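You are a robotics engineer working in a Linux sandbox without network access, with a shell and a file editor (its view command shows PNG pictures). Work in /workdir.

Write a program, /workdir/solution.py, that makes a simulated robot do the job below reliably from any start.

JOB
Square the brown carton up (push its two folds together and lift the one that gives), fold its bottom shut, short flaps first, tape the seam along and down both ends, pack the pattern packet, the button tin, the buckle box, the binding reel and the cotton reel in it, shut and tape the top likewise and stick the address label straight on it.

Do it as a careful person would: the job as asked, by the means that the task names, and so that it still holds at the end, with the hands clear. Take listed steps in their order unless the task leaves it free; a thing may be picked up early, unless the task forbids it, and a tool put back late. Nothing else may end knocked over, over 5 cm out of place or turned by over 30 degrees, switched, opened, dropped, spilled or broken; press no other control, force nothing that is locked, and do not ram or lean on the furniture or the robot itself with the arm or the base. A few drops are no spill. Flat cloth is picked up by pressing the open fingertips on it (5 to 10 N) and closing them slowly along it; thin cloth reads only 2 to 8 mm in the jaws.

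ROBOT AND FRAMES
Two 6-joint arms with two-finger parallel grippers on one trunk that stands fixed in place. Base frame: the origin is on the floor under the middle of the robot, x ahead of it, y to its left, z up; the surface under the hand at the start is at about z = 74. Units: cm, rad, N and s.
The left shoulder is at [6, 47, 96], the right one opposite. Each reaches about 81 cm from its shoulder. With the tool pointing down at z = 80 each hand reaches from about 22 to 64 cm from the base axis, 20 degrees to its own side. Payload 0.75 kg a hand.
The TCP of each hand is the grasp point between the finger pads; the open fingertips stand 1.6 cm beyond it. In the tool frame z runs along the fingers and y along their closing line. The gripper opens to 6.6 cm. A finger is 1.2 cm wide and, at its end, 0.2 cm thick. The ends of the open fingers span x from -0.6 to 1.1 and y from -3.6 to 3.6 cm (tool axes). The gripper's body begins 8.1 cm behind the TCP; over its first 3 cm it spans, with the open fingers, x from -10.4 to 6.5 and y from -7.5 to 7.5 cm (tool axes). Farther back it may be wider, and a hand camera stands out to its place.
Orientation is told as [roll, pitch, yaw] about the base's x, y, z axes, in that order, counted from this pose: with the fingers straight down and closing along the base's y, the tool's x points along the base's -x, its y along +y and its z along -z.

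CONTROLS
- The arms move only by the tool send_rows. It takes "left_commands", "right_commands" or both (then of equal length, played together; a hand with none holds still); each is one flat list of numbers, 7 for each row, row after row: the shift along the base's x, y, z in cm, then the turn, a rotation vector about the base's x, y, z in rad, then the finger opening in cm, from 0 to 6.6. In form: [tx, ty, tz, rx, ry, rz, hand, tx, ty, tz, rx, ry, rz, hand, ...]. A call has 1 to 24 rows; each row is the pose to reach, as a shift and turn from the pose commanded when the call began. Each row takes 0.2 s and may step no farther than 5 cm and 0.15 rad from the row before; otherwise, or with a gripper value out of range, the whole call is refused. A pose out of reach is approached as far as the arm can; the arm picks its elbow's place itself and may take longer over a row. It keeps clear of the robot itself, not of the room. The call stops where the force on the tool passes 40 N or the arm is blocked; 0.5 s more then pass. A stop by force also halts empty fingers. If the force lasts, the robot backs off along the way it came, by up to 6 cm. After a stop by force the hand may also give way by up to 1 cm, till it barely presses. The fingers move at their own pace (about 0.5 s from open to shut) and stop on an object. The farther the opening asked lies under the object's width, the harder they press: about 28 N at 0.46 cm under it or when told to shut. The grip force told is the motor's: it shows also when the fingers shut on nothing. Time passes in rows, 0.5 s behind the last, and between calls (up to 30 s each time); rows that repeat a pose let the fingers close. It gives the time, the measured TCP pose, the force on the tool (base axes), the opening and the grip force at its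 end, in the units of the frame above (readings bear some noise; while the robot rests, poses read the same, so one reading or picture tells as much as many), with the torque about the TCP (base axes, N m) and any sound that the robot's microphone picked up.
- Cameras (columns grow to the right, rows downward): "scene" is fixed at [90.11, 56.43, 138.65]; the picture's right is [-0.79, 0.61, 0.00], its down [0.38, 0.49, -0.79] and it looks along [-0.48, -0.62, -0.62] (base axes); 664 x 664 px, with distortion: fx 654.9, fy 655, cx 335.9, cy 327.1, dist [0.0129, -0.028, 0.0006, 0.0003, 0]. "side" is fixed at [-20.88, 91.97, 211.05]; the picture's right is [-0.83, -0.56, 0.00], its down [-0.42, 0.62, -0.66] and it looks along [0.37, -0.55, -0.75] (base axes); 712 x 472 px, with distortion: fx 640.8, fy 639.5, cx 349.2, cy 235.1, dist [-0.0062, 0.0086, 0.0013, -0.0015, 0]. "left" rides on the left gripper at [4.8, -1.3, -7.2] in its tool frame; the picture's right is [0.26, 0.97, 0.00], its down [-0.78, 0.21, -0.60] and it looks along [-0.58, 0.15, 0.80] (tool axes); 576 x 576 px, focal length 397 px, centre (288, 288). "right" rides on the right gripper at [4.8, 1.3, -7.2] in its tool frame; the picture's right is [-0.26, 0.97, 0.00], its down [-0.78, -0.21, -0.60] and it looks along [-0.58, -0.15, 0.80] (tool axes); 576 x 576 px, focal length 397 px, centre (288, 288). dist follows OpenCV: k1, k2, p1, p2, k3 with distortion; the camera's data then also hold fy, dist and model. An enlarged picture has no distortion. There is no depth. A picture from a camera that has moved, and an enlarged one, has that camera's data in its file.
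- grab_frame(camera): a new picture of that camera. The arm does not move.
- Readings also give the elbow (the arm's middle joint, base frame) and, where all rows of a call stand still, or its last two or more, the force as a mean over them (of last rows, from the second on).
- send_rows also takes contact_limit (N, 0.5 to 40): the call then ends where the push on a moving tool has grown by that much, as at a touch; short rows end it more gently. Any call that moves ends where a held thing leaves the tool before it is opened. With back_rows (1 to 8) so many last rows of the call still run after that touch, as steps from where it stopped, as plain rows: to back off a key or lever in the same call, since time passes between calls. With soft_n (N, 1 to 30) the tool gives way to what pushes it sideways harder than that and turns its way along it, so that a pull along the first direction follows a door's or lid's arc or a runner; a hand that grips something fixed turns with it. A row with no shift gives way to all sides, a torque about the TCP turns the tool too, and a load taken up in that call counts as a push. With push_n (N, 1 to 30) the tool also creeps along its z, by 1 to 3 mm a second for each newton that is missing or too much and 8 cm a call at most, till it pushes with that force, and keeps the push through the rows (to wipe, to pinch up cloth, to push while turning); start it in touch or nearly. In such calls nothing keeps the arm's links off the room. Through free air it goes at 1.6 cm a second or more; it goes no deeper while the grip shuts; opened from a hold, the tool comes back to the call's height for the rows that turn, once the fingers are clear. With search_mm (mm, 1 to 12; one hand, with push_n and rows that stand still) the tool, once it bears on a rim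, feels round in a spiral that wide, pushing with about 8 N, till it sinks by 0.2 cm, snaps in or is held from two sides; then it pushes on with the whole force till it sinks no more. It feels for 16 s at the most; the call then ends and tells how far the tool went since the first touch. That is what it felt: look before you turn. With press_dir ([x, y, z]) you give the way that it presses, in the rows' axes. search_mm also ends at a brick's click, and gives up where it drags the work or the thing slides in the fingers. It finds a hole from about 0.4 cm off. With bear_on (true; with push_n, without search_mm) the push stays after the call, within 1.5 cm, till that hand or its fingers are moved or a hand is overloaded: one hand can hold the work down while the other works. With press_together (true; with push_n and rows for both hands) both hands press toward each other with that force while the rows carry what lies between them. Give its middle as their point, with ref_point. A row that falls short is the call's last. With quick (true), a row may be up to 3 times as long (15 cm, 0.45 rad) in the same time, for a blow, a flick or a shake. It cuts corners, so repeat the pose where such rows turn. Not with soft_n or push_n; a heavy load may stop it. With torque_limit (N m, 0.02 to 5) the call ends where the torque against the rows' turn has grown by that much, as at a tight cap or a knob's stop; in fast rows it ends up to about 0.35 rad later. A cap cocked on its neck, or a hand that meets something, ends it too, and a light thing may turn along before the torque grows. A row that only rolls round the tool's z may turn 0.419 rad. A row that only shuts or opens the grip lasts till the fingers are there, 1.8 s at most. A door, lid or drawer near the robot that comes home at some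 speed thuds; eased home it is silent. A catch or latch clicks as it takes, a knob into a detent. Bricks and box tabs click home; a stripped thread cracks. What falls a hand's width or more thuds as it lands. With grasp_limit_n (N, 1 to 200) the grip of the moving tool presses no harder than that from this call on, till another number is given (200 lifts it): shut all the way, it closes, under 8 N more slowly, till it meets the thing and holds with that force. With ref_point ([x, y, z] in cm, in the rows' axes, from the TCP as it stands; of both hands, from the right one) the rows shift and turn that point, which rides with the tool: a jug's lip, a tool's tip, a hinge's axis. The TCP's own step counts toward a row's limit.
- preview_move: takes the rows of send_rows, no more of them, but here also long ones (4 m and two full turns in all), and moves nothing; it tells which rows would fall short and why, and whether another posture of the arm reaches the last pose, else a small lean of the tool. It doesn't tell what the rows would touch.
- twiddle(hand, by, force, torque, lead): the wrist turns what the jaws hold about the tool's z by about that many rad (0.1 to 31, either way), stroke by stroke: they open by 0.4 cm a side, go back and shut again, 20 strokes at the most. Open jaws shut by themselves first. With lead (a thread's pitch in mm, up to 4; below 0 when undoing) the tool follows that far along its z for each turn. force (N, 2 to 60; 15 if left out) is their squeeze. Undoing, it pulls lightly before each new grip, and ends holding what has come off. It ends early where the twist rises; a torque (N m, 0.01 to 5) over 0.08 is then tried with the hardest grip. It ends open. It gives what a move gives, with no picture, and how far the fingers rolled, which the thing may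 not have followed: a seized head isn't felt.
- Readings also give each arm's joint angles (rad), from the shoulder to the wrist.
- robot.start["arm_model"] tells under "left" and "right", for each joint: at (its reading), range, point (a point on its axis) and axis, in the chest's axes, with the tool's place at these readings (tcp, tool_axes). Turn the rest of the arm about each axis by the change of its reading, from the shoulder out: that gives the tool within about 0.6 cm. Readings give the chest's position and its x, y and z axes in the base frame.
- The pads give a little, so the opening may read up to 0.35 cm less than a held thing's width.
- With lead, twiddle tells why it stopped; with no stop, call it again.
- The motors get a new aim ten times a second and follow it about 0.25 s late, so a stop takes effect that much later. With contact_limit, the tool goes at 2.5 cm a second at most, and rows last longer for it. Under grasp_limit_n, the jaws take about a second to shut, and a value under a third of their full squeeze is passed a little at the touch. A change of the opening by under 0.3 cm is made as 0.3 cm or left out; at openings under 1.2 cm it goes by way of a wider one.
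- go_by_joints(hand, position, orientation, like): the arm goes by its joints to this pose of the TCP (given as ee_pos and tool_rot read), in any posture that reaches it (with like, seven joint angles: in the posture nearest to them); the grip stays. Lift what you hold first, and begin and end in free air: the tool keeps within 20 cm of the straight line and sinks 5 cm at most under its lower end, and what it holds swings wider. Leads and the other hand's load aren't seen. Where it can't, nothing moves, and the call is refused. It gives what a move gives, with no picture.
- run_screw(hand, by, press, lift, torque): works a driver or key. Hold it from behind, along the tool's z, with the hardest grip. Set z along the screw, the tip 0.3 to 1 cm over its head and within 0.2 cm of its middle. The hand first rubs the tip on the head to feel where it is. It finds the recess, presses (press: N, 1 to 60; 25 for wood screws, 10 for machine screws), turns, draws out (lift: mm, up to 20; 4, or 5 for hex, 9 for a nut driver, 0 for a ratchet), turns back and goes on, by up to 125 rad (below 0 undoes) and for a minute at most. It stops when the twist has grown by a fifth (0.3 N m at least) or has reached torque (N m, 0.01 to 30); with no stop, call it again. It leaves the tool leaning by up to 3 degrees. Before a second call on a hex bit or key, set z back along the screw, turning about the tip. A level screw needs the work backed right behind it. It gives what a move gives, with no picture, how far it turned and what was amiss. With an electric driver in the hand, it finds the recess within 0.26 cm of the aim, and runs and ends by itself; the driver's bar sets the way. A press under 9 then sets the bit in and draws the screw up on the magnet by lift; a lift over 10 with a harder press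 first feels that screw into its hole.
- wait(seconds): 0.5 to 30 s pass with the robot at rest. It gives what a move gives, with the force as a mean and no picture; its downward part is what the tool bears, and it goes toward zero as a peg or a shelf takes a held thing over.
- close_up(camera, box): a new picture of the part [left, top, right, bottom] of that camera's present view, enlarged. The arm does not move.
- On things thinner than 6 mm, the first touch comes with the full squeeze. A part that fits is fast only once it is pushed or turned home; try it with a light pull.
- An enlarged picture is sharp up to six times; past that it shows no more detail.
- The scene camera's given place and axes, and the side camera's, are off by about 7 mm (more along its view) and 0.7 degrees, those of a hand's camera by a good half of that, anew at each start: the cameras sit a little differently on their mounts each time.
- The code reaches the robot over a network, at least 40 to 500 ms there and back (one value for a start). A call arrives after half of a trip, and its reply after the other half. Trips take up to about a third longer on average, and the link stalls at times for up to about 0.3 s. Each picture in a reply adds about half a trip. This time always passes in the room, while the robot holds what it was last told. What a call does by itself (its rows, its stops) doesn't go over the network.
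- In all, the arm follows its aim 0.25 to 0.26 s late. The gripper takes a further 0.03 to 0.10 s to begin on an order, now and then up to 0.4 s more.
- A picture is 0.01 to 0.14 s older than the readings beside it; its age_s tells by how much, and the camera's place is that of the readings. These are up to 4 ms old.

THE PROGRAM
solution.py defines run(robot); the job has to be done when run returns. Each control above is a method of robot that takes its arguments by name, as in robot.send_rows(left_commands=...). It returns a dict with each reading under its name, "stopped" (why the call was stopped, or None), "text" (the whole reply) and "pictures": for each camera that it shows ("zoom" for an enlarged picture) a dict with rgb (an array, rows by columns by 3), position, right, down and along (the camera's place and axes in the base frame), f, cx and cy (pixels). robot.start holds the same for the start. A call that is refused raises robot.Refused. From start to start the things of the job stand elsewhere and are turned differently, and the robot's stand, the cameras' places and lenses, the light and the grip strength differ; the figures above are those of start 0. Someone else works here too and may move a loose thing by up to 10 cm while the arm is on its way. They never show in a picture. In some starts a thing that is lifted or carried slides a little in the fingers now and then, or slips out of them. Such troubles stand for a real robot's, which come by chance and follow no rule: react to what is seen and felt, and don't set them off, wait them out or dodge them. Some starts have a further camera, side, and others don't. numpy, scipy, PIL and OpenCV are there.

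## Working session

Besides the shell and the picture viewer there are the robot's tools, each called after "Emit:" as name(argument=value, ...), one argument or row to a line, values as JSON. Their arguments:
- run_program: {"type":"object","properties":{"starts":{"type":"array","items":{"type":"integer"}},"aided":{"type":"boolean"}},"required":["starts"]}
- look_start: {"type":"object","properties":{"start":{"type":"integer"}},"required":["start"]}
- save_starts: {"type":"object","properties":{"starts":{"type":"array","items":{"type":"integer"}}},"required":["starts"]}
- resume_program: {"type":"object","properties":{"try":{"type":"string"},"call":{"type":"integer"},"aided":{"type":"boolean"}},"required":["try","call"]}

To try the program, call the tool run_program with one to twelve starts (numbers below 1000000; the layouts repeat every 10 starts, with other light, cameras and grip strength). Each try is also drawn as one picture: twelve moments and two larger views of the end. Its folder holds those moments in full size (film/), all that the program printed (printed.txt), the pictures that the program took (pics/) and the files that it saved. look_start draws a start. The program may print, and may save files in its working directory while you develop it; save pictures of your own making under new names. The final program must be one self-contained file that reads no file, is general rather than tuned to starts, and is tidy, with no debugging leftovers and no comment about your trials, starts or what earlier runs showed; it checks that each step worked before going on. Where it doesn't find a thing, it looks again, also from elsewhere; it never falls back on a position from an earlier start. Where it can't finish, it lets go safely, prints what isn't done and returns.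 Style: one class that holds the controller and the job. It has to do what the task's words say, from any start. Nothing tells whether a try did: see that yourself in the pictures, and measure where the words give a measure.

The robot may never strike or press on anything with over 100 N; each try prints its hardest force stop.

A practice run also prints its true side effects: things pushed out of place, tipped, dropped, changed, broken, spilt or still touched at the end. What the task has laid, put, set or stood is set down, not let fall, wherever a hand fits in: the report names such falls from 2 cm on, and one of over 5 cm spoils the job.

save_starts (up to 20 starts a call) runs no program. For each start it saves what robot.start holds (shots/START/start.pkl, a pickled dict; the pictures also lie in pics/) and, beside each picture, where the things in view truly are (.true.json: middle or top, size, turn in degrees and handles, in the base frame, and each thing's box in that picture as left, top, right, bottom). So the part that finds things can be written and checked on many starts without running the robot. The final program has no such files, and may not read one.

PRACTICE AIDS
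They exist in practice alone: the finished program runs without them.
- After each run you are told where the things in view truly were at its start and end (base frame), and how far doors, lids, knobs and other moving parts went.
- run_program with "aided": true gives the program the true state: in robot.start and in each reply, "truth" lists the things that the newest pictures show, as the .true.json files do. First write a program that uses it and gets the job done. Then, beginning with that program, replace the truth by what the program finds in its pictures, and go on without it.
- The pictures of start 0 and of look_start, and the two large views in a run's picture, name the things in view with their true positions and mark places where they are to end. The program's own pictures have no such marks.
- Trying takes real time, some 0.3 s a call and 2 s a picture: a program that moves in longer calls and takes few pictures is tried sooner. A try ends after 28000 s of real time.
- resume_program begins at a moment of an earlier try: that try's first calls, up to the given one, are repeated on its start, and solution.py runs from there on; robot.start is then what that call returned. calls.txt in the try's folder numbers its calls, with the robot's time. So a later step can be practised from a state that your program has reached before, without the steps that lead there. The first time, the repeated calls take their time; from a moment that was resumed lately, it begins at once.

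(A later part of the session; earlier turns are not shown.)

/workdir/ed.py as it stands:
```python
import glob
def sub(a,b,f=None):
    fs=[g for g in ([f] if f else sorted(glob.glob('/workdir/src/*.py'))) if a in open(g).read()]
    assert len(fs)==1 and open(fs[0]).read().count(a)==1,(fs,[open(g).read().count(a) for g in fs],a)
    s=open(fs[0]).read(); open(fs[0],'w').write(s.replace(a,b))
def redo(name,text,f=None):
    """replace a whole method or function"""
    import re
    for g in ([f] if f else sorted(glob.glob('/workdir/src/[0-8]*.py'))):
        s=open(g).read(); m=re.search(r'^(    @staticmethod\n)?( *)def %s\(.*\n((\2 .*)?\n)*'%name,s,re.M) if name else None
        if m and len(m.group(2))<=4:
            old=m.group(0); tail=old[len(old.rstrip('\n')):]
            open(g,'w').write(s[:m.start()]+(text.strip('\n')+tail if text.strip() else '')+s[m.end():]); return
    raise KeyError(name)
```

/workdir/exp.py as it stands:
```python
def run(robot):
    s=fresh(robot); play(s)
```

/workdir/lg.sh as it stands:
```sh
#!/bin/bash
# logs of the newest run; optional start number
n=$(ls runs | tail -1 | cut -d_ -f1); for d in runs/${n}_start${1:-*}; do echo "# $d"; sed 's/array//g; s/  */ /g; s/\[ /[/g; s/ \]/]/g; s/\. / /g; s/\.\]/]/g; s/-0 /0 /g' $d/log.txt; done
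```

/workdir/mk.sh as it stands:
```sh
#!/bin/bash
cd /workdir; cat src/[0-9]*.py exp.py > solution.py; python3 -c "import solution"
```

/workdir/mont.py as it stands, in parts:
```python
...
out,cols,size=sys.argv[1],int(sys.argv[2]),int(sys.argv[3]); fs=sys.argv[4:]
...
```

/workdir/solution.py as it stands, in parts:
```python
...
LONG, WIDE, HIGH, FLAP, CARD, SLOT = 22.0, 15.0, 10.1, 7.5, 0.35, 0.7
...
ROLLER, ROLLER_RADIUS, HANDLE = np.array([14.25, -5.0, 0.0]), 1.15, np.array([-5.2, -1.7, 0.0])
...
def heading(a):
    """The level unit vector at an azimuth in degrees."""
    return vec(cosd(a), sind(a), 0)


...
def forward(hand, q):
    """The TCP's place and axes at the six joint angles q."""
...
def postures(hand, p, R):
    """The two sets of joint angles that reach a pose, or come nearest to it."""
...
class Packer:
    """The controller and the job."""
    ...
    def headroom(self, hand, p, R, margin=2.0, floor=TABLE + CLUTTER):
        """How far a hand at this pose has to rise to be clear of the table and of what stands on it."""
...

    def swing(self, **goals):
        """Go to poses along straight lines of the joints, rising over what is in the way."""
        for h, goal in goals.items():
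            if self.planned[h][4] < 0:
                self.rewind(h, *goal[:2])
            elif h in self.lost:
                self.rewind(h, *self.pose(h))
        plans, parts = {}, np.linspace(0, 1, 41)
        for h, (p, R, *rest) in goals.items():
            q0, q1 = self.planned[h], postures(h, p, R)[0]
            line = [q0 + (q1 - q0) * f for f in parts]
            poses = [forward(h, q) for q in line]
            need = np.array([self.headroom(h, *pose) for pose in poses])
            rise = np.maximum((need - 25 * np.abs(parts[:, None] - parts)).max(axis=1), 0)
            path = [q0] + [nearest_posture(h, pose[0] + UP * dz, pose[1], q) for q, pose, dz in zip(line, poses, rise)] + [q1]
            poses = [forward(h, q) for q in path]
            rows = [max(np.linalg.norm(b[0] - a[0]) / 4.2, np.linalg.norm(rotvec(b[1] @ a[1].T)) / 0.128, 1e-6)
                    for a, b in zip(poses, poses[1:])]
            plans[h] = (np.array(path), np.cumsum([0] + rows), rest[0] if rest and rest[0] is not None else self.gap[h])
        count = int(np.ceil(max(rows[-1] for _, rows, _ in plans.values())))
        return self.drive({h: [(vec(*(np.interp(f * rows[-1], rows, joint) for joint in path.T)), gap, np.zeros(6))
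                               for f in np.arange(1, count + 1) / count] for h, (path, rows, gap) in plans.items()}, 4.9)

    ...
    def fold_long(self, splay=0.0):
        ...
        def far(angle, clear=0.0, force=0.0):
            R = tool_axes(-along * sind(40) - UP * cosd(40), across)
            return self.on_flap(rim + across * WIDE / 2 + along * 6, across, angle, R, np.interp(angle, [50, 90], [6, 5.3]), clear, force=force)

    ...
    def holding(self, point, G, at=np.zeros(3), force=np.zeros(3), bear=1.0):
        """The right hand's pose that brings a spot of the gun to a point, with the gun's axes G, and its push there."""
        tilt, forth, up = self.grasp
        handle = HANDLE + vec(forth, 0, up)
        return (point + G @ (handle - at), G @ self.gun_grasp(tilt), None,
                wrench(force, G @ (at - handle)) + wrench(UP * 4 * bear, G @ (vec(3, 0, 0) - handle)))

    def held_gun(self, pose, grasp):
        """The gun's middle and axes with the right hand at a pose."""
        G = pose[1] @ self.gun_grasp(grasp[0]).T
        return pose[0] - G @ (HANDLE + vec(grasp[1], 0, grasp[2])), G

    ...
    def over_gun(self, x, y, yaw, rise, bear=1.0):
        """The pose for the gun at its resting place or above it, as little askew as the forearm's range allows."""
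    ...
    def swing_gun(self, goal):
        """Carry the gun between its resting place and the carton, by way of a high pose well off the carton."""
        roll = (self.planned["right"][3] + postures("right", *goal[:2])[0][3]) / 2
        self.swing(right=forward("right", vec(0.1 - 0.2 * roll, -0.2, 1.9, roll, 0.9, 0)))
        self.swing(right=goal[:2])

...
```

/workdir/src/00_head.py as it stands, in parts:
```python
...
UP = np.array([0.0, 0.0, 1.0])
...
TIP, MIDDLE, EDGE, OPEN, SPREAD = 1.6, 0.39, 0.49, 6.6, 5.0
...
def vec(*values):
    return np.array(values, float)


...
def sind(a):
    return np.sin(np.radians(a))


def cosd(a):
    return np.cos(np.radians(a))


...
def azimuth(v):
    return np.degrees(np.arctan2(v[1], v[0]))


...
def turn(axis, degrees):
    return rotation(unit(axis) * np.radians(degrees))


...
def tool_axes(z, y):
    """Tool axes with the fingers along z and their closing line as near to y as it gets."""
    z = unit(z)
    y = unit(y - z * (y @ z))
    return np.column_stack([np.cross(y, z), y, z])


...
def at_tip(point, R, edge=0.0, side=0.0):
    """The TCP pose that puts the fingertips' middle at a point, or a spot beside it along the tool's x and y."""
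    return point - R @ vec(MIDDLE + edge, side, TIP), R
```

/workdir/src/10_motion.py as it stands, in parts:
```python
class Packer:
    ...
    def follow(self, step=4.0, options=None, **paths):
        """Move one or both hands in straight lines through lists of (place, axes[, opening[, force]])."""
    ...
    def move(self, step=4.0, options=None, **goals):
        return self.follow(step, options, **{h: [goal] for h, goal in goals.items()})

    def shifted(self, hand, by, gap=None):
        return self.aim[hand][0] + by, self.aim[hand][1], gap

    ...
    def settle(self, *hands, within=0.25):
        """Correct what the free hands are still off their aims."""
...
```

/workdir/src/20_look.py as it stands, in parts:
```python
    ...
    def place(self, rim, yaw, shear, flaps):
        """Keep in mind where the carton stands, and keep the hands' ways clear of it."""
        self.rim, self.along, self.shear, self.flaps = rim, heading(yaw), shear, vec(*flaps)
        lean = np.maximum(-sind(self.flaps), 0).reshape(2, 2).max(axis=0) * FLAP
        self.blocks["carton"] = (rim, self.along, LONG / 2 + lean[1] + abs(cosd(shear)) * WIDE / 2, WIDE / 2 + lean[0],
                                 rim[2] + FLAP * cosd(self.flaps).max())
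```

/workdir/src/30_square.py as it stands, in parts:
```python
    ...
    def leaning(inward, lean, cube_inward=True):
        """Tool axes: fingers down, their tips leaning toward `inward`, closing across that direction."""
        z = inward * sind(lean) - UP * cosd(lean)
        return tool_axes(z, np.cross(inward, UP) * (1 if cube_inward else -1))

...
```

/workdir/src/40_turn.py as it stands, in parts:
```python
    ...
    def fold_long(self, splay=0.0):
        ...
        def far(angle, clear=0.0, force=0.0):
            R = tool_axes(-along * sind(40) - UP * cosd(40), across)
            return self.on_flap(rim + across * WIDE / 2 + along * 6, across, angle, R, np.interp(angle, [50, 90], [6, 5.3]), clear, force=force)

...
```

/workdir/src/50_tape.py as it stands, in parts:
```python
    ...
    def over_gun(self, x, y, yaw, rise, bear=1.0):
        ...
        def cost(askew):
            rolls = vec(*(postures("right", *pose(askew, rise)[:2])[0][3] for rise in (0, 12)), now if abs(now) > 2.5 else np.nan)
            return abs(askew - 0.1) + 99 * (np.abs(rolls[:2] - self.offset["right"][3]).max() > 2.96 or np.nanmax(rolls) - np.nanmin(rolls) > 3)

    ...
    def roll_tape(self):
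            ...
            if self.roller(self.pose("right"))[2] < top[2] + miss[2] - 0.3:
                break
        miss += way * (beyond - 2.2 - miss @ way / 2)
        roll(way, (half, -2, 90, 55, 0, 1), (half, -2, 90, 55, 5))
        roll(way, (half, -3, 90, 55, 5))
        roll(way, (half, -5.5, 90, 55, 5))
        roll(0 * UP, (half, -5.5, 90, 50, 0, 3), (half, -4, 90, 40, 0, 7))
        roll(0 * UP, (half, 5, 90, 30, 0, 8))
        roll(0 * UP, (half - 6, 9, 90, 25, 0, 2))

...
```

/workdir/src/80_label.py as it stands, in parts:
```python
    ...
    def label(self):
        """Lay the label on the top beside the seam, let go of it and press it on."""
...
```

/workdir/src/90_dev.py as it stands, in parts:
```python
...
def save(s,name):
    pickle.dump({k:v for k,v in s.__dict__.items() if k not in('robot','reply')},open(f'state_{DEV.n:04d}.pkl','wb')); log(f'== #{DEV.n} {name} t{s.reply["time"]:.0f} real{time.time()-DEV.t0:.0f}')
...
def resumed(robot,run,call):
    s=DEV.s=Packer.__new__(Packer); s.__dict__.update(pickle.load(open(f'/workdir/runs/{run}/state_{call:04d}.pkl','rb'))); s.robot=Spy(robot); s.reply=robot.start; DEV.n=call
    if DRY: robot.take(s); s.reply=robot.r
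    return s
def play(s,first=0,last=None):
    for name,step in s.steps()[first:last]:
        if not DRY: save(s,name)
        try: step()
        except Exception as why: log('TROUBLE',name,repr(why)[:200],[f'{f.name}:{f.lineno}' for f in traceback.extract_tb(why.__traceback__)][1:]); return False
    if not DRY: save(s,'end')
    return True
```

```bash
cd /workdir && for n in 1088 1229 1232 1315 1424 1430 1431; do sed -n "${n}p" solution.py | cut -c1-170; done; timeout 550 python3 dry.py 0 v | sed -n '/call 20[89]/,/call 218/p;/call 7[5-9] /p;/call 8[0-9] /p;/call 26[0-9]/,$p' | cut -c1-250
```

```text
        self.follow(1.0, left=[(*at_tip(tip, turn(along, roll) @ R, 0, gap / 2), gap, force * more)
        self.move(left=self.shifted("left", UP * 6))
        self.follow(left=[(*at_tip(spot + UP * 5, R), OPEN), at_tip(spot + UP * 0.8, R)])
        self.both([(left, right), push(0, 1.8)])
        self.follow(3, right=[self.by_label(centre + side * 6 + way * 8, way, 12), self.by_label(centre, way, 9)])
        self.move(2, right=self.by_label(centre, way, 10, 6.5))
        self.move(right=self.shifted("right", vec(5, -22, 4)))
  call 75 roll:1210  r: w56.7 room0.77 q4 0.99 jump0.04 q=[0.45, 0.41, 1.22, 0.58, 0.99, -0.65]
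  call 76 roll:1210  r: w53.7 room0.82 q4 1.01 jump0.04 q=[0.45, 0.41, 1.16, 0.56, 1.03, -0.62]
  call 77 roll:1210  r: w56.3 room0.77 q4 1.02 jump0.06 q=[0.58, 0.25, 1.16, 0.27, 1.02, -0.46]
  call 78 roll:1210  r: w53.3 room0.92 q4 0.98 jump0.05 q=[0.58, 0.3, 1.2, 0.28, 0.99, -0.49]
  call 79 roll:1210  r: w52.7 room0.94 q4 0.89 jump0.05 q=[0.75, 0.21, 1.34, 0.02, 0.89, -0.28]
  call 80 roll:1210  r: w50.8 room1.01 q4 0.87 jump0.03 q=[0.87, 0.18, 1.38, -0.12, 0.87, -0.12]
  call 81 roll_tape:1229  l: w48.6 room0.81 q4 0.69 jump0.05 q=[1.19, 0.31, 1.48, -0.53, 0.8, 0.87] HANDS 1.2 apart
  call 82 roll_tape:1230  l: w48.1 room0.90 q4 0.75 jump0.05 q=[1.18, 0.33, 1.51, -0.55, 0.75, 0.9] HANDS 1.8 apart
  call 83 roll_tape:1232  l: w55.8 room0.54 q4 0.79 jump0.09 q=[0.71, 0.69, 1.11, 0.6, 1.32, 1.53] HANDS 1.0 apart
  call 84 bear:659  l: w54.4 room0.54 q4 1.32 jump0.00 q=[0.71, 0.69, 1.11, 0.6, 1.32, 1.53]
  call 85 roll:1210  r: w50.2 room0.96 q4 0.86 jump0.06 q=[1.29, 0.26, 1.39, -0.74, 1.02, 0.4]
  call 86 roll:1210  r: w53.7 room0.68 q4 1.04 jump0.04 q=[1.6, 0.55, 1.16, -1.07, 1.33, 0.54]
  call 87 roll:1210  r: w57.0 room0.49 q4 1.35 jump0.05 q=[1.7, 0.74, 0.89, -1.12, 1.49, 0.48]
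  call 88 roll:1210  r: w56.6 room0.48 q4 1.43 jump0.07 q=[1.64, 0.67, 1.04, -1.19, 1.43, 0.52]
  call 89 roll:1210  r: w55.2 room0.50 q4 1.42 jump0.05 q=[1.64, 0.72, 1.05, -1.19, 1.42, 0.54]
  call 208 fold_long:1065  r: w56.8 room0.42 q4 1.52 jump0.07 q=[0.57, 0.72, 0.91, 0.54, 1.68, -1.97]
  call 209 fold_long:1069  r: w52.9 room0.66 q4 1.14 jump0.30 q=[0.63, 0.35, 1.7, 0.65, 1.19, -2.25]
  call 210 fold_long:1073  l: w44.2 room0.56 q4 1.07 jump0.01 q=[1.35, 0.66, 1.7, -1.42, 1.07, 1.27] r: w47.9 room0.77 q4 1.20 jump0.05 q=[0.66, 0.46, 1.52, 0.64, 1.22, -2.18]
  call 211 fold_long:1073  l: w44.2 room0.56 q4 1.07 jump0.00 q=[1.35, 0.66, 1.7, -1.42, 1.07, 1.27] r: w49.8 room0.66 q4 1.22 jump0.04 q=[0.68, 0.56, 1.41, 0.63, 1.22, -2.16]
  call 212 fold_long:1073  l: w44.2 room0.56 q4 1.07 jump0.01 q=[1.32, 0.66, 1.71, -1.41, 1.08, 1.27] r: w50.0 room0.55 q4 1.17 jump0.02 q=[0.68, 0.67, 1.42, 0.64, 1.17, -2.21]
  call 213 fold_long:1077  l: w43.7 room0.62 q4 0.86 jump0.09 q=[1.39, 0.33, 2.01, -1.31, 0.92, 1.5]
  call 214 fold_long:1080  l: w41.3 room0.94 q4 0.40 jump0.22 q=[0.97, 0.28, 1.84, -0.63, 0.4, 0.88]
  call 215 fold_long:1083  l: w43.4 room0.70 q4 0.42 jump0.05 q=[1.14, 0.53, 1.77, -0.92, 0.43, 1.32] r: w49.7 room0.53 q4 1.16 jump0.01 q=[0.68, 0.69, 1.42, 0.64, 1.17, -2.21] HANDS 4.2 apart
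  call 216 fold_long:1088  l: w44.6 room0.64 q4 0.17 jump0.13 q=[1.18, 0.58, 1.68, -0.87, 0.48, 1.29] HANDS 2.0 apart
  call 217 fold_long:1090  r: w49.1 room0.59 q4 1.19 jump0.08 q=[0.51, 0.43, 1.53, 0.61, 1.32, -2.29] HANDS 4.2 apart
  call 218 approach:1166  r: w47.0 room0.08 q4 0.71 jump0.21 q=[0.18, 0.07, 2.71, -2.98, 0.71, -0.05]
  call 260 approach:1402  r: w40.9 room0.59 q4 1.61 jump0.00 q=[-0.18, -0.35, 1.86, -0.02, 1.61, -0.19]
  call 262 approach:1404  r: w16.6 room0.32 q4 0.67 jump0.01 q=[-0.3, -0.13, 2.78, -0.33, -0.67, 1.74]
  call 263 take_label:1409  r: w16.7 room0.31 q4 0.78 jump0.10 q=[-0.3, 0.36, 2.78, -0.22, -1.15, 1.57]
  call 264 take_label:1410  r: w16.6 room0.32 q4 1.17 jump0.02 q=[-0.29, 0.37, 2.78, -0.21, -1.17, 1.56]
  call 265 take_label:1411  r: w20.5 room0.35 q4 1.04 jump0.03 q=[-0.24, 0.38, 2.65, -0.18, -1.04, 1.6]
  call 266 take_label:1412  r: w20.5 room0.46 q4 1.04 jump0.00 q=[-0.24, 0.38, 2.65, -0.18, -1.04, 1.6]
  call 267 take_label:1414  r: w20.3 room0.44 q4 0.87 jump0.04 q=[-0.24, 0.18, 2.67, -0.21, -0.87, 1.64]
  call 268 take_label:1415  r: w21.7 room0.44 q4 0.46 jump0.08 q=[-0.24, -0.2, 2.61, -0.36, -0.46, 1.84]
  call 269 label:1424  r: w54.2 room0.09 q4 0.43 jump0.46 q=[1.36, 0.77, 1.13, 2.11, -1.75, 0.48]
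  call 270 label:1425  r: w53.7 room0.10 q4 1.73 jump0.03 q=[1.35, 0.76, 1.16, 2.11, -1.73, 0.5]
  call 271 label:1427  r: w53.4 room0.12 q4 1.64 jump0.03 q=[1.35, 0.91, 1.19, 2.13, -1.64, 0.66]
  call 272 label:1429  r: w55.2 room0.09 q4 1.65 jump0.04 q=[1.43, 0.95, 1.05, 2.16, -1.75, 0.61]
  call 273 label:1430  r: w56.5 room0.03 q4 1.77 jump0.05 q=[1.46, 0.83, 0.94, 2.13, -1.8, 0.45]
  call 274 label:1431  r: w54.7 room0.03 q4 1.53 jump0.21 q=[1.24, 0.15, 2.02, 2.07, -1.53, 0.67]
  call 276 label:1432  r: w41.5 room0.58 q4 1.62 jump0.01 q=[-0.19, -0.31, 1.83, -0.0, 1.62, -0.19]
  call 277 label:1435  l: w53.2 room0.49 q4 0.75 jump0.21 q=[0.99, 0.7, 1.2, 0.3, 0.75, 2.57]
  call 278 label:1438  l: w57.2 room0.27 q4 0.77 jump0.07 q=[1.0, 0.88, 0.87, 0.26, 0.86, 2.62]
  call 279 label:1438  l: w56.7 room0.34 q4 0.79 jump0.05 q=[0.91, 0.81, 1.01, 0.32, 0.81, 2.5]
  call 280 label:1438  l: w54.9 room0.43 q4 0.67 jump0.06 q=[0.99, 0.7, 1.23, 0.32, 0.7, 2.54]
  call 281 label:1438  l: w51.6 room0.54 q4 0.56 jump0.07 q=[0.97, 0.56, 1.49, 0.38, 0.58, 2.45]
  call 282 label:1438  l: w50.1 room0.45 q4 0.58 jump0.04 q=[1.06, 0.62, 1.39, 0.3, 0.6, 2.6]
  call 283 label:1439  l: w49.4 room0.59 q4 0.65 jump0.20 q=[-0.2, -0.34, 1.92, -0.0, 1.54, -0.2]
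  calls 283 time 631
```

```bash
cd /workdir && cat > /tmp/e.py <<'E'
from ed import *
sub("> 2.96 or","> 2.93 or")
sub("R = tool_axes(-along * sind(40) - UP * cosd(40), across)","R = turn(UP, 12) @ tool_axes(-along * sind(40) - UP * cosd(40), across)")
sub('''        self.move(left=self.shifted("left", UP * 6))
        self.settle("left")
        spot, R = top + across * 6 + way * 4, self.leaning(-across, 32)
        self.follow(left=[(*at_tip(spot + UP * 5, R), OPEN), at_tip(spot + UP * 0.8, R)])''','''        self.move(left=self.shifted("left", UP * 4 + way * 3))
        self.settle("left")
        spot, R = top + across * 6 + way * 4, self.leaning(-across, 32)
        self.follow(left=[(*at_tip(spot + UP * 4 + way * 3, R), OPEN), at_tip(spot + UP * 0.8, R)])''')
redo("by_label",'''
    @staticmethod
    def by_label(centre, way, rise=0.0, back=0.0, gap=None):
        """The right hand's pose, a little askew, with the near end of a label between its fingers; `way` runs along the label."""
        R = tool_axes(way * cosd(25) - UP * sind(25), UP) @ turn(vec(0, 1, 0), 15)
        return (*at_tip(centre - way * (3.9 + back) + UP * (0.4 + rise), R), gap)
''')
E
PYTHONPATH=. python3 /tmp/e.py; ./mk.sh && timeout 550 python3 dry.py 0 2 6 9 | grep -v "HANDS [2-4]" | cut -c1-220
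```

```text
start 0
  call 29 fold_short:998  HANDS 1.9 apart
  call 30 fold_short:1000  HANDS 1.8 apart
  call 43 fold_short:1000  HANDS 1.9 apart
  call 62 fold_long:1088  HANDS 1.1 apart
  call 122 spread:1315  HANDS 1.5 apart
  call 216 fold_long:1088  HANDS 1.7 apart
  call 269 label:1425  r: w48.8 room0.36 q4 0.45 jump0.50 q=[1.39, 0.6, 1.47, 1.99, -1.47, 0.64]
  calls 283 time 630
start 2
  call 33 fold_short:998  HANDS 1.9 apart
  call 66 fold_long:1088  HANDS 1.3 apart
  call 126 spread:1315  HANDS 1.4 apart
  call 163 put_in:1363  l: w59.7 room0.38 q4 1.14 jump0.13 q=[0.97, 0.84, 0.54, -0.05, 1.81, -0.62]
  call 220 fold_long:1088  HANDS 1.8 apart
  call 273 label:1425  r: w48.7 room0.33 q4 0.52 jump0.63 q=[1.39, 0.59, 1.47, 1.99, -1.47, 0.64]
  calls 287 time 643
start 6
  call 33 fold_short:998  HANDS 1.8 apart
  call 34 fold_short:1000  HANDS 1.9 apart
  call 47 fold_short:1000  HANDS 1.9 apart
  call 66 fold_long:1088  HANDS 1.2 apart
  call 74 swing_gun:1149  r: w39.5 room0.39 q4 0.23 jump0.25 q=[0.34, -0.22, 1.92, -1.21, 0.92, 0.06]
  call 126 spread:1315  HANDS 1.5 apart
  call 219 fold_long:1088  HANDS 1.8 apart
  call 227 swing_gun:1149  r: w39.6 room0.39 q4 0.22 jump0.24 q=[0.34, -0.22, 1.91, -1.18, 0.92, 0.06]
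  call 272 label:1425  r: w48.8 room0.36 q4 0.44 jump0.47 q=[1.39, 0.6, 1.47, 1.99, -1.47, 0.64]
  calls 286 time 641
start 9
  call 29 fold_short:998  HANDS 1.8 apart
  call 30 fold_short:1000  HANDS 1.7 apart
  call 62 fold_long:1088  HANDS 1.2 apart
  call 123 spread:1315  HANDS 1.5 apart
  call 216 fold_long:1088  HANDS 1.7 apart
  call 270 label:1425  r: w48.8 room0.34 q4 0.42 jump0.61 q=[1.39, 0.6, 1.46, 1.99, -1.47, 0.64]
  calls 284 time 639
```

```bash
cd /workdir && cat > /tmp/e.py <<'E'
from ed import *
sub("rim + across * WIDE / 2 + along * 6, across","rim + across * WIDE / 2 + along * 6.7, across")
sub("    def swing(self, **goals):","    def swing(self, rising=True, **goals):")
sub("need = np.array([self.headroom(h, *pose) for pose in poses])","need = np.array([self.headroom(h, *pose) for pose in poses]) * rising")
sub('''        self.swing(right=forward("right", vec(0.1 - 0.2 * roll, -0.2, 1.9, roll, 0.9, 0)))
        self.swing(right=goal[:2])''','''        for pose in (forward("right", vec(0.1 - 0.2 * roll, -0.25, 1.85, roll, 0.9, 0)), goal[:2]):
            self.swing(False, right=pose)''')
E
PYTHONPATH=. python3 /tmp/e.py; ./mk.sh && cat > t41.py <<'E'
import solution as m, numpy as np
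from solution import *
np.set_printoptions(precision=0,suppress=True,linewidth=200)
s=m.Packer.__new__(m.Packer); s.grasp=vec(50,0,0); s.offset={'right':np.zeros(6)}; s.planned={'right':np.zeros(6)}
way=heading(149); across=np.cross(way,UP); half=11.35
def on(top,a,z,facing,lean,clear):
    normal = UP * cosd(facing) + way * sind(facing); nose = -UP * cosd(lean) - way * sind(lean)
    G = np.column_stack([nose, np.cross(nose, across), -across]); return postures('right',*s.holding(top + way * a + UP * z + normal * (1.15+clear), G, ROLLER)[:2])[0]
def path(q0,q1):
    out=[]
    for f in np.linspace(0,1,7):
        c,G=s.held_gun(forward('right',q0+(q1-q0)*f),s.grasp); out.append(str(c+G@ROLLER)+f'{np.degrees(np.arcsin(G[2,0])):.0f}')
    return ' '.join(out)
for g in [(51,-29,14),(43,-42,9)]:
  for top in (vec(38,-7,91.9),vec(38,-7,84.5)):
    q0=postures('right',*s.over_gun(*g,12)[:2])[0]; q1=on(top,-half,2,-90,-10,3); q2=on(top,half-6,9,90,25,2)
    r=(q0[3]+q1[3])/2; mid=vec(0.1-0.2*r,-0.25,1.85,r,0.9,0); print(g,q0[3]); print('  ',path(q0,mid)); print('  ',path(mid,q1))
    r=(q0[3]+q2[3])/2; mid=vec(0.1-0.2*r,-0.25,1.85,r,0.9,0); print('  ',path(q2,mid)); print('  ',path(mid,q0))
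E
python3 t41.py; timeout 550 python3 dry.py 1 6 | grep -v "HANDS [2-4]" | cut -c1-220
```

```text
(51, -29, 14) -2.869603080151634
   [ 65. -31.  96.]18 [ 68. -40. 104.]26 [ 67. -50. 110.]27 [ 64. -58. 112.]21 [ 60. -63. 112.]9 [ 56. -65. 110.]-6 [ 54. -63. 108.]-23
   [ 54. -63. 108.]-23 [ 54. -58. 103.]-36 [ 54. -51.  98.]-49 [ 54. -43.  94.]-61 [ 54. -33.  92.]-73 [ 53. -24.  92.]-82 [ 51. -15.  94.]-80
   [ 31.  -3. 101.]-65 [ 43. -11. 104.]-53 [ 51. -22. 108.]-41 [ 57. -33. 112.]-29 [ 59. -44. 117.]-16 [ 59. -54. 123.]-4 [ 58. -61. 127.]8
   [ 58. -61. 127.]8 [ 60. -59. 126.]20 [ 64. -54. 124.]29 [ 66. -49. 119.]34 [ 68. -43. 113.]33 [ 68. -36. 105.]27 [ 65. -31.  96.]18
(51, -29, 14) -2.869603080151634
   [ 65. -31.  96.]18 [ 68. -41. 104.]26 [ 67. -50. 110.]27 [ 63. -58. 112.]21 [ 59. -64. 112.]9 [ 56. -65. 110.]-7 [ 53. -63. 108.]-25
   [ 53. -63. 108.]-25 [ 54. -58. 101.]-37 [ 54. -51.  95.]-48 [ 53. -43.  90.]-60 [ 53. -34.  87.]-71 [ 52. -24.  86.]-81 [ 51. -15.  86.]-80
   [31. -3. 94.]-65 [ 43. -11.  98.]-53 [ 52. -21. 103.]-40 [ 57. -32. 108.]-28 [ 60. -43. 115.]-15 [ 60. -53. 122.]-3 [ 58. -61. 128.]10
   [ 58. -61. 128.]10 [ 61. -58. 127.]21 [ 64. -54. 124.]30 [ 66. -48. 120.]34 [ 68. -42. 113.]33 [ 68. -36. 105.]27 [ 65. -31.  96.]18
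(43, -42, 9) 2.783304495420813
   [ 57. -44.  96.]18 [ 60. -39. 105.]27 [ 61. -34. 113.]32 [ 60. -30. 120.]32 [ 57. -27. 126.]26 [ 55. -24. 129.]17 [ 53. -23. 132.]5
   [ 53. -23. 132.]5 [ 52. -17. 126.]-9 [ 50. -13. 120.]-24 [ 49. -12. 112.]-38 [ 49. -12. 105.]-53 [ 50. -13.  99.]-67 [ 51. -15.  94.]-80
   [ 31.  -3. 101.]-65 [32. -6. 97.]-78 [33. -9. 96.]-84 [ 34. -10.  97.]-71 [ 37. -11. 101.]-57 [ 43. -13. 106.]-41 [ 50. -19. 113.]-26
   [ 50. -19. 113.]-26 [ 49. -17. 114.]-9 [ 51. -17. 115.]7 [ 54. -21. 114.]20 [ 57. -27. 111.]26 [ 59. -35. 104.]26 [ 57. -44.  96.]18
(43, -42, 9) 2.783304495420813
   [ 57. -44.  96.]18 [ 60. -39. 105.]27 [ 61. -35. 113.]32 [ 60. -31. 121.]32 [ 58. -27. 126.]27 [ 55. -25. 130.]18 [ 53. -23. 133.]7
   [ 53. -23. 133.]7 [ 53. -18. 125.]-8 [ 52. -14. 117.]-23 [ 51. -12. 108.]-38 [ 50. -12. 100.]-53 [ 50. -13.  93.]-67 [ 51. -15.  86.]-80
   [31. -3. 94.]-65 [32. -7. 91.]-78 [ 32. -10.  91.]-82 [ 34. -11.  93.]-70 [ 37. -11.  98.]-56 [ 43. -14. 104.]-42 [ 49. -19. 112.]-28
   [ 49. -19. 112.]-28 [ 49. -17. 113.]-10 [ 51. -17. 114.]6 [ 54. -20. 114.]19 [ 57. -27. 110.]26 [ 59. -35. 104.]25 [ 57. -44.  96.]18
start 1
  call 29 fold_short:998  HANDS 1.8 apart
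  call 30 fold_short:1000  HANDS 1.7 apart
  call 62 fold_long:1088  HANDS 1.5 apart
  call 122 spread:1315  HANDS 1.5 apart
  call 269 label:1425  r: w48.8 room0.36 q4 0.45 jump0.49 q=[1.39, 0.6, 1.47, 1.99, -1.47, 0.64]
  calls 283 time 629
start 6
  call 33 fold_short:998  HANDS 1.8 apart
  call 34 fold_short:1000  HANDS 1.9 apart
  call 47 fold_short:1000  HANDS 1.9 apart
  call 66 fold_long:1088  HANDS 1.6 apart
  call 126 spread:1315  HANDS 1.5 apart
  call 272 label:1425  r: w48.8 room0.36 q4 0.44 jump0.47 q=[1.39, 0.6, 1.47, 1.99, -1.47, 0.64]
  calls 286 time 638
```

```bash
cd /workdir && PYTHONPATH=. python3 - <<'E'
from ed import *
sub("(half - 6, 9, 90, 25, 0, 2)","(half - 6, 11, 90, 25, 0, 2)")
E
cat > exp.py <<'E'
def run(robot):
    global SHOTS; SHOTS=2
    s=resumed(robot,'063_start101',142); s.gun=vec(48.5,-37,10); s.place(s.rim,azimuth(s.along),s.shear,[90]*4); play(s,3)
E
./mk.sh
```

```text
(no output)
```

Emit:
resume_program(
  try="063_start101",
  call=142,
  aided=true,
)

```text
start 101: the program ran to its end; ended at 546 s after 138 calls; force stops 1, the hardest at 42 N; side effects: none; picture: runs/064_start101/film.png
truly, at the start (base frame, cm): brown carton middle [44.7, -0.1, 74.2], turned -100.0 degrees; pattern packet middle [43.7, 30.0, 75.9], turned 135.0 degrees; brown carton inside top [40.3, 0.7, 81.8], turned -100.0 degrees; button tin middle [53.6, 32.7, 76.1], turned 131.0 degrees; buckle box middle [47.7, 39.5, 76.0], turned 123.0 degrees; binding reel middle [60.1, 38.3, 76.0], turned 131.0 degrees; cotton reel middle [54.2, 45.1, 77.4], turned 131.0 degrees; address label middle [51.3, -50.7, 82.4], turned -91.0 degrees; brown carton back bottom flap middle [33.3, -13.3, 75.1], turned to 0.0 degrees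 (shut 90.0, open 0.0); brown carton back wall middle [42.1, -14.9, 75.1], turned to 178.0 degrees (shut 90.0, open 0.0); brown carton front bottom flap middle [35.9, 1.4, 74.2], turned to 0.0 degrees (shut 90.0, open 0.0); brown carton left bottom flap middle [36.9, 4.8, 74.8], turned to 0.0 degrees (shut 90.0, open 0.0); goods board middle [51.9, 37.1, 74.4], turned 131.0 degrees; brown carton left wall middle [45.3, 3.4, 74.8], turned to 2.0 degrees (shut 90.0, open 0.0); brown carton back top flap middle [50.8, -16.4, 75.1], turned to 0.0 degrees (shut 90.0, open 0.0); brown carton front top flap middle [53.4, -1.6, 74.2], turned to 0.0 degrees (shut 90.0, open 0.0)
truly, at the end (base frame, cm): brown carton middle [47.3, -1.1, 79.2], turned -93.0 degrees; pattern packet middle [39.8, 1.1, 75.7], turned 86.0 degrees; brown carton inside top [39.7, -0.7, 74.8], turned -93.0 degrees; button tin middle [53.6, 32.7, 76.1], turned 131.0 degrees; buckle box middle [47.7, 39.5, 76.0], turned 123.0 degrees; binding reel middle [60.1, 38.3, 76.0], turned 131.0 degrees; cotton reel middle [54.2, 45.1, 77.4], turned 131.0 degrees; address label middle [51.3, -50.7, 82.4], turned -91.0 degrees; label feeder middle [53.9, -50.8, 78.6], turned -91.0 degrees; packing tool board middle [48.9, -43.9, 74.4], turned -91.0 degrees; red tape gun middle [48.4, -36.9, 77.8], turned 18.0 degrees; goods board middle [51.9, 37.1, 74.4], turned 131.0 degrees
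truly, parts that move: brown carton back bottom flap turns from 90 (shut) to 0 (open) degrees: 0 at the start, -6.2 to 90.3 on the way, 90.1 at the end; brown carton back wall turns from 90 (shut) to 0 (open) degrees: 178 at the start, 45 to 178 on the way, 92.6 at the end; brown carton front bottom flap turns from 90 (shut) to 0 (open) degrees: 0 at the start, -3.9 to 90.3 on the way, 90.1 at the end; brown carton left bottom flap turns from 90 (shut) to 0 (open) degrees: 0 at the start, 0 to 126.6 on the way, 89.8 at the end; brown carton left wall turns from 90 (shut) to 0 (open) degrees: 2 at the start, 2 to 135 on the way, 87.4 at the end; brown carton back top flap turns from 90 (shut) to 0 (open) degrees: 0 at the start, -41.9 to 2.2 on the way, -18.4 at the end; brown carton front top flap turns from 90 (shut) to 0 (open) degrees: 0 at the start, -37.7 to 7.6 on the way, -16.3 at the end; brown carton left top flap turns from 90 (shut) to 0 (open) degrees: 0 at the start, 0 to 0 on the way, 0 at the end
```

```bash
cd /workdir && ./lg.sh | cut -c1-200
```

```text
# runs/064_start101
== #142 tape the bottom t280 real578
#146 fit [48.5 -37.2 12.2 78] v3 0.02 L93 gun err[-0.1 0.5 0.2] tilt 0/0 yaw 9.0
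#150 gun gap 2.16 q [0.2 0.4 2.5 -2.9 0.6 -0.1]
#154 fit [55.6 -0.3 0.2] v3 0.12 L53 gun err[0.1 0.3 -0.4] tilt 8/9 yaw 4.0
#156 fit [37.3 -6.8 149.7 93.4 90 90 90 90] v2 0.05 L49 err[-0.7 0.3 0 1.8 1] th=88 B[f90 b90 l90 r90] C[38 -7.1 86.6] y148
#161 fit [53.9 -0.9 -0.2] v3 0.21 L35 gun err[0.5 -0.4 -0.1] tilt 88/88 yaw 159.0
#166 roller [-12.2 0.3 -5.2] miss [0.3 0] F [17 2 -2] th=88 B[f90 b90 l90 r90] C[38 -7.2 86.6] y148
#168 roller [-11.9 0.1 -3.8] miss [0.6 0] F [4 -4 -10] th=88 B[f90 b90 l90 r90] C[38 -7.2 86.6] y148
#170 roller [-9.5 0 2.6] miss [0.6 0] F [12 7 3] th=88 B[f90 b90 l90 r90] C[38 -7.2 86.6] y148
#173 fit [53.3 -0.8 -0.5] v3 0.25 L19 gun err[0.3 -0.3 0.3] tilt 90/91 yaw 9.0
#175 roller [-9.6 -0.5 0.7] miss [0.6 -0.4] F [-1 0 2] th=88 B[f90 b90 l90 r90] C[38 -7.2 86.6] y148
#177 roller [-7.1 0.2 0.6] miss [0.6 -0.6] F [7 3 9] th=88 B[f90 b90 l90 r90] C[38 -7.3 86.6] y148
#179 roller [-3.2 0.4 0.7] miss [0.6 -0.5] F [6 4 9] th=88 B[f90 b90 l90 r90] C[38 -7.3 86.6] y148
#185 roller [3.1 0 0.4] miss [0.6 -0.7] F [0 -8 3] th=88 B[f90 b90 l90 r90] T[b-4] C[37.7 -7.4 86.6] y147
#187 roller [9.4 -0.3 -0.1] miss [0.6 -1.3] F [2 -10 2] th=88 B[f90 b90 l90 r90] T[b-4] C[37.7 -7.5 86.6] y147
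#189 roller [15 -0.7 -2.4] miss [0.6 -1.3] F [3 -15 -7] th=87 B[f90 b90 l90 r90] T[b-4] C[37.7 -7.5 86.6] y147
#191 roller [11.4 -0.1 -2.9] miss [-0.9 -1.3] F [-5 15 -3] th=87 B[f90 b90 l90 r90] T[b-4] C[37.9 -7.5 86.6] y148
#193 roller [11 -0.2 -3.8] miss [-1.5 -1.3] F [-6 16 -4] th=87 B[f90 b90 l90 r90] T[b-4] C[37.9 -7.6 86.6] y147
#195 roller [10.8 -0.1 -6.6] miss [-1.7 -1.3] F [-6 4 -1] th=87 B[f90 b90 l90 r90] T[b-4] C[38.1 -7.5 86.6] y148
#197 roller [17.9 0.1 -5.1] miss [-1.7 -1.3] F [-1 1 -8] th=87 B[f90 b90 l90 r90] T[b-4] C[38.1 -7.5 86.6] y148
 !! #198 roll:1210 heard:snap
#199 roller [18.8 -0.1 3.6] miss [-1.7 -1.3] F [1 -16 -11] th=87 B[f90 b90 l90 r90] T[b-4] C[38.1 -7.5 86.6] y148
#201 roller [6.8 0.1 10] miss [-1.7 -1.3] F [0 0 -9] th=87 B[f90 b90 l90 r90] T[b-4] C[38 -7.5 86.6] y148
#209 fit [58.5 -0.3 -0.2] v3 0.07 L45 gun err[0 0.3 -0.1] tilt 12/16 yaw 18.0
 !! #212 return_gun:1191 stopped in row 4 (right hand): the force on the tool passed its limit at 42 N (the reading
#213 gun down le[-0.1 -0.1 0.1]F[1 0 0] re[0 0 0]F[2 2 7] th=87 B[f90 r90] C[38.4 -6.6 86.6] y147
#220 fit [37.6 -6.4 149.2 93.5 90 90 88.9 90] v2 0.11 L71 
#223 fit [37.6 -6.5 148.8 93 89.8 90.1 88.3 90] v3 0.10 L86 
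#226 fit [37.6 -6.5 148.8 93 89.9 90 95.7 90] v4 0.08 L114 
== #226 turn the carton over t438 real1021
#231 before le[-0.1 -0.1 -0]F[-3 4 4] re[0.1 -0.1 0.1]F[2 -1 3] th=87 B[l90 r90] C[38.3 -6.6 86.6] y148
#233 hug le[0.3 -0.1 0.2]F[-11 18 5] re[0 0 -0]F[14 -9 -3] th=87 B[l90 r90] C[36.3 -7 86.6] y151
#235 up le[0.4 -0.2 0.2]F[-8 10 -6] re[0 -0.1 -0.2]F[-4 -14 -2] th=87 B[l90 r90] C[38.6 -4.9 96.4] y154
#237 roll le[0.1 0.1 -0.1]F[-3 9 3] re[-0.4 0.4 -0.2]F[-10 -15 -1] th=87 B[l90 r90] C[40.3 -3.4 96.6] y145 TILT45
#239 roll le[0.2 0 -0.1]F[-2 7 1] re[-0.5 0.7 -0.2]F[14 -6 -6] th=87 B[l90 r90] C[42.1 -2.5 95.4] y117
#241 roll le[0.2 -0.2 0]F[-6 12 -6] re[-0.1 0.2 -0.1]F[12 -8 -4] th=87 B[l90 r90] C[42.7 -2.5 93.5] y87 TILT45
#243 roll le[0.4 -0.2 0.4]F[-6 10 -5] re[-0.1 -0.1 -0.3]F[-5 -14 -2] th=87 B[l90 r90] C[41.6 -3.1 91.7] y76 TILT4
#245 low le[0.1 0.3 -0.2]F[-3 5 3] re[-0.5 0.3 -0.1]F[-4 -13 3] th=87 B[l90 r90] C[39.4 -0.6 81] y85
#248 down le[0.2 0 -0.2]F[0 1 -5] re[-0.1 -0.2 -0]F[0 1 -5] th=87 B[r90] C[39.7 -0.9 79.2] y85
#252 fit [39.4 -0.8 85.5 87.8 2.3 -1.5 -6.7 1] v2 0.02 L87 
== #252 pack the goods t491 real1169
#258 spread le[0.1 0.1 -0.1]F[6 -6 1] re[0.1 -0.2 -0.2]F[9 7 2] th=87 B[r90] T[f-16 b-18] C[39.8 -1 79.2] y88
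#261 fit [39.4 -0.8 87.9 87.6 -15.3 0.1 -18.2 0.8] v2 0.01 L90 
#263 search pattern packet [43 30 140] 0.93
#265 fit [43.3 30.1 135.8 74.8] v1 0.00 L32 pattern packet err[-0.4 0.1 -0.1] yaw 135.0
#270 pattern packet gap 5.52 le[-0.1 0 0]F[-1 1 -5] th=87 B[f90 l90] T[f-16 b-18] C[39.8 -1 79.2] y88
#275 put le[-0.1 0 0.2]F[3 -3 4] th=87 B[f90 b90 l90 r90] T[f-16 b-18] C[39.8 -1 79.2] y88
#280 fit [39.3 -0.8 87.6 87.6 -15.7 -0.3 -18.8 1] v2 0.12 L93 
TROUBLE pack the goods Trouble('the carton is not as it should be') ['pack:1376', 'sight:809', 'locate:804']
```

View /workdir/runs/064_start101/film.png

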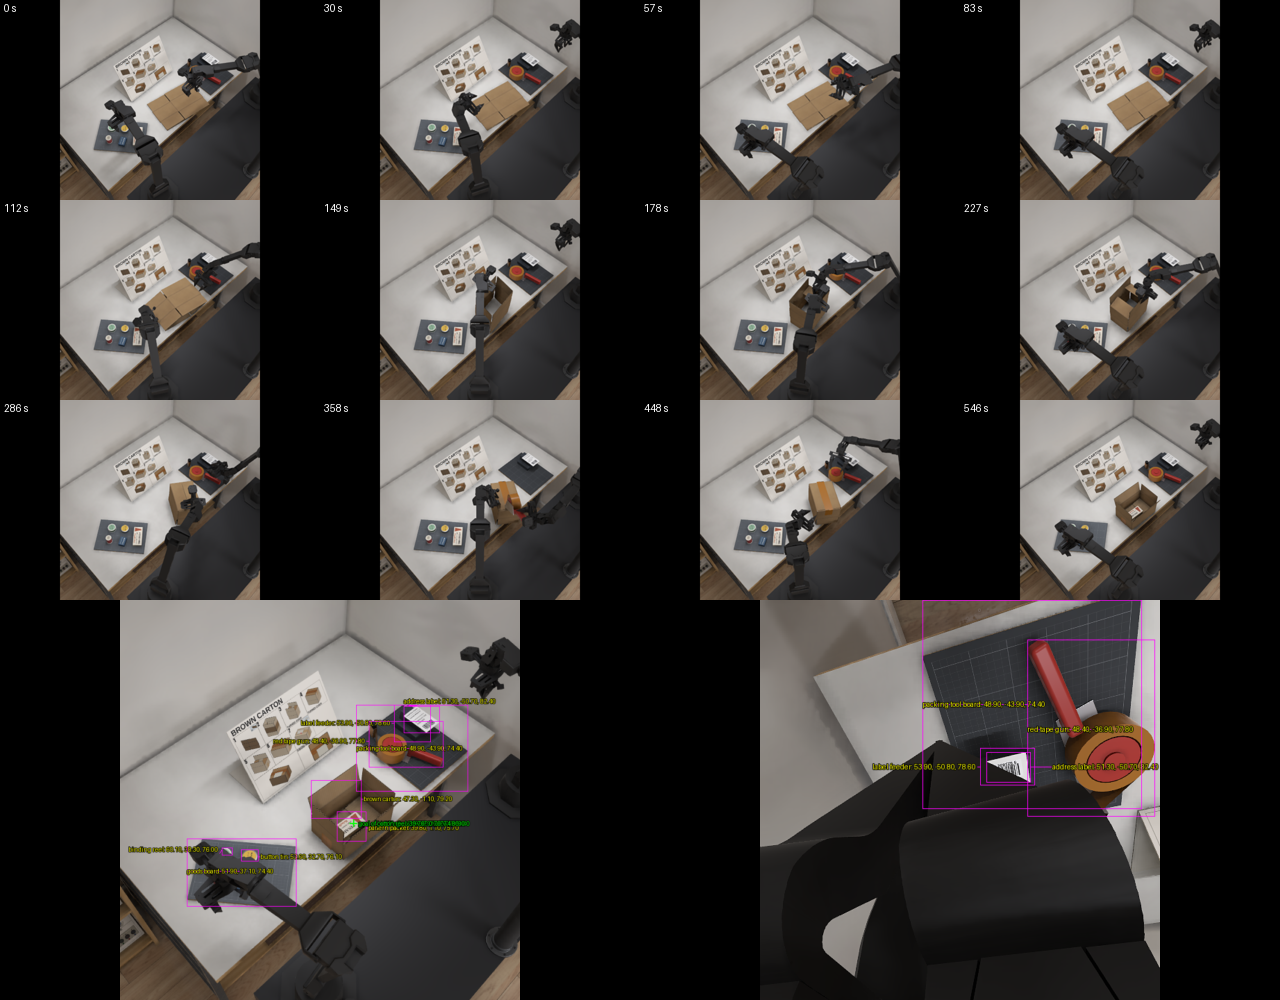

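```bash
cd /workdir && ls runs/064_start101 | head -40; ls runs/064_start101/pics | tail -75 | tr '\n' ' '; cat lastz.sh mont.py vp.py
```

```text
calls.txt
film
film.png
fit_0146.jpg
fit_0154.jpg
fit_0156.jpg
fit_0161.jpg
fit_0173.jpg
fit_0209.jpg
fit_0220.jpg
fit_0223.jpg
fit_0226.jpg
fit_0252.jpg
fit_0261.jpg
fit_0265.jpg
fit_0280.jpg
log.txt
pics
printed.txt
solution.py
state_0142.pkl
state_0226.pkl
state_0252.pkl
views.pkl
220_zoom.png 223_zoom.json 223_zoom.png 225_zoom.json 225_zoom.png 227_zoom.json 227_zoom.png 229_zoom.json 229_zoom.png 231_zoom.json 231_zoom.png 233_zoom.json 233_zoom.png 235_zoom.json 235_zoom.png 238_zoom.json 238_zoom.png 244_right.json 244_right.png 245_zoom.json 245_zoom.png 246_zoom.json 246_zoom.png 251_zoom.json 251_zoom.png 257_zoom.json 257_zoom.png 258_zoom.json 258_zoom.png 261_left.json 261_left.png 264_left.json 264_left.png 271_zoom.json 271_zoom.png 273_zoom.json 273_zoom.png 275_zoom.json 275_zoom.png 277_zoom.json 277_zoom.png 279_zoom.json 279_zoom.png 281_zoom.json 281_zoom.png 284_zoom.json 284_zoom.png 286_zoom.json 286_zoom.png 289_zoom.json 289_zoom.png 292_zoom.json 292_zoom.png 293_zoom.json 293_zoom.png 300_zoom.json 300_zoom.png 302_zoom.json 302_zoom.png 303_zoom.json 303_zoom.png 304_zoom.json 304_zoom.png 305_zoom.json 305_zoom.png 307_left.json 307_left.png 312_zoom.json 312_zoom.png 318_zoom.json 318_zoom.png 322_zoom.json 322_zoom.png 323_zoom.json 323_zoom.png #!/bin/bash
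# lastz.sh count cols size [run]
d=${4:-$(ls -d runs/* | tail -1)}; python3 mont.py v/m.png $2 $3 $(ls $d/pics/*.png | grep -v _scene | tail -$1)
import sys
from PIL import Image, ImageDraw
# usage: mont.py out cols size files...
out,cols,size=sys.argv[1],int(sys.argv[2]),int(sys.argv[3]); fs=sys.argv[4:]
rows=(len(fs)+cols-1)//cols
im=Image.new('RGB',(cols*size,rows*size))
for k,f in enumerate(fs):
    a=Image.open(f).convert('RGB'); s=size/max(a.size); a=a.resize((int(a.size[0]*s),int(a.size[1]*s)),Image.LANCZOS)
    ImageDraw.Draw(a).text((3,3),f.split('/')[-1][:-4],fill=(255,255,0))
    im.paste(a,((k%cols)*size,(k//cols)*size))
im.save(out)
import solution as m, numpy as np, pickle, cv2, glob, json
from types import SimpleNamespace as N
from PIL import Image
np.set_printoptions(precision=1,suppress=True,linewidth=200)
def load(run,keep=lambda r:True):
    d=f'runs/{run}'; f=open(d+'/views.pkl','rb'); out=[]
    while True:
        try: r=pickle.load(f)
        except EOFError: return out
        if not keep(r): continue
        V=[]
        for v in r['views']:
            v=N(**v); v.rgb=cv2.imdecode(v.rgb,1)
            cam=getattr(v,'camera',None) or min((c for c in('scene','side') if c in r['white']),key=lambda c:np.linalg.norm(v.origin-json.load(open(f'{d}/pics/000_{c}.json'))['position'])) if not hasattr(v,'joints') else getattr(v,'camera',None)
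            w=r['white'][cam] if hasattr(v,'camera') else m.tones(np.array(Image.open(f'{d}/pics/000_{cam}.png').convert('RGB')))[3] if cam else None
            v.light,v.red,v.yellow,_=m.tones(v.rgb,w); h=np.unpackbits(v.hidden)[:v.light.size].reshape(v.light.shape)>0
            v.light[h]=v.red[h]=v.yellow[h]=np.nan; V.append(v)
        r['views']=V; r['run']=run; out.append(r)
def paint(v,masks,solids=()):
    t,b=masks(v); im=v.rgb.astype(float); im[t]=im[t]*0.5+(0,127,0); im[b]=im[b]*0.5+(0,0,127); im=im.astype(np.uint8).copy()
    for so in solids: cv2.polylines(im,[cv2.convexHull((np.clip(m.project(v,so),-1e4,1e4)*8-4).round().astype(np.int32))],True,(255,0,255),1,cv2.LINE_AA,3)
    return im
def sheet(ims,cols,size,fn='v/m.png'):
    T=[]
    for im in ims:
        k=size/max(im.shape[:2]); t=np.zeros((size,size,3),np.uint8); s=cv2.resize(im,None,fx=k,fy=k,interpolation=cv2.INTER_AREA)[:size,:size]; t[:s.shape[0],:s.shape[1]]=s; T.append(t)
    T+=[T[0]*0]*(-len(T)%cols); cv2.imwrite(fn,np.vstack([np.hstack(T[i:i+cols]) for i in range(0,len(T),cols)])[...,::-1])
```

```bash
cd /workdir && P=runs/064_start101/pics; python3 mont.py v/m.png 4 380 $P/{220,229,235,238,251,257,258,261,264,271,275,318}_*.png; python3 mont.py v/m2.png 1 1400 runs/064_start101/fit_0161.jpg; python3 - <<'E'
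from PIL import Image
a=[Image.open(f'/workdir/runs/064_start101/fit_0{n}.jpg') for n in (154,161,209)]
im=Image.new('RGB',(max(x.size[0] for x in a),1440))
for i,x in enumerate(a): im.paste(x,(0,480*i))
im.resize((im.size[0]*3//4,1080)).save('/workdir/v/m2.png')
E
```

```text
(no output)
```

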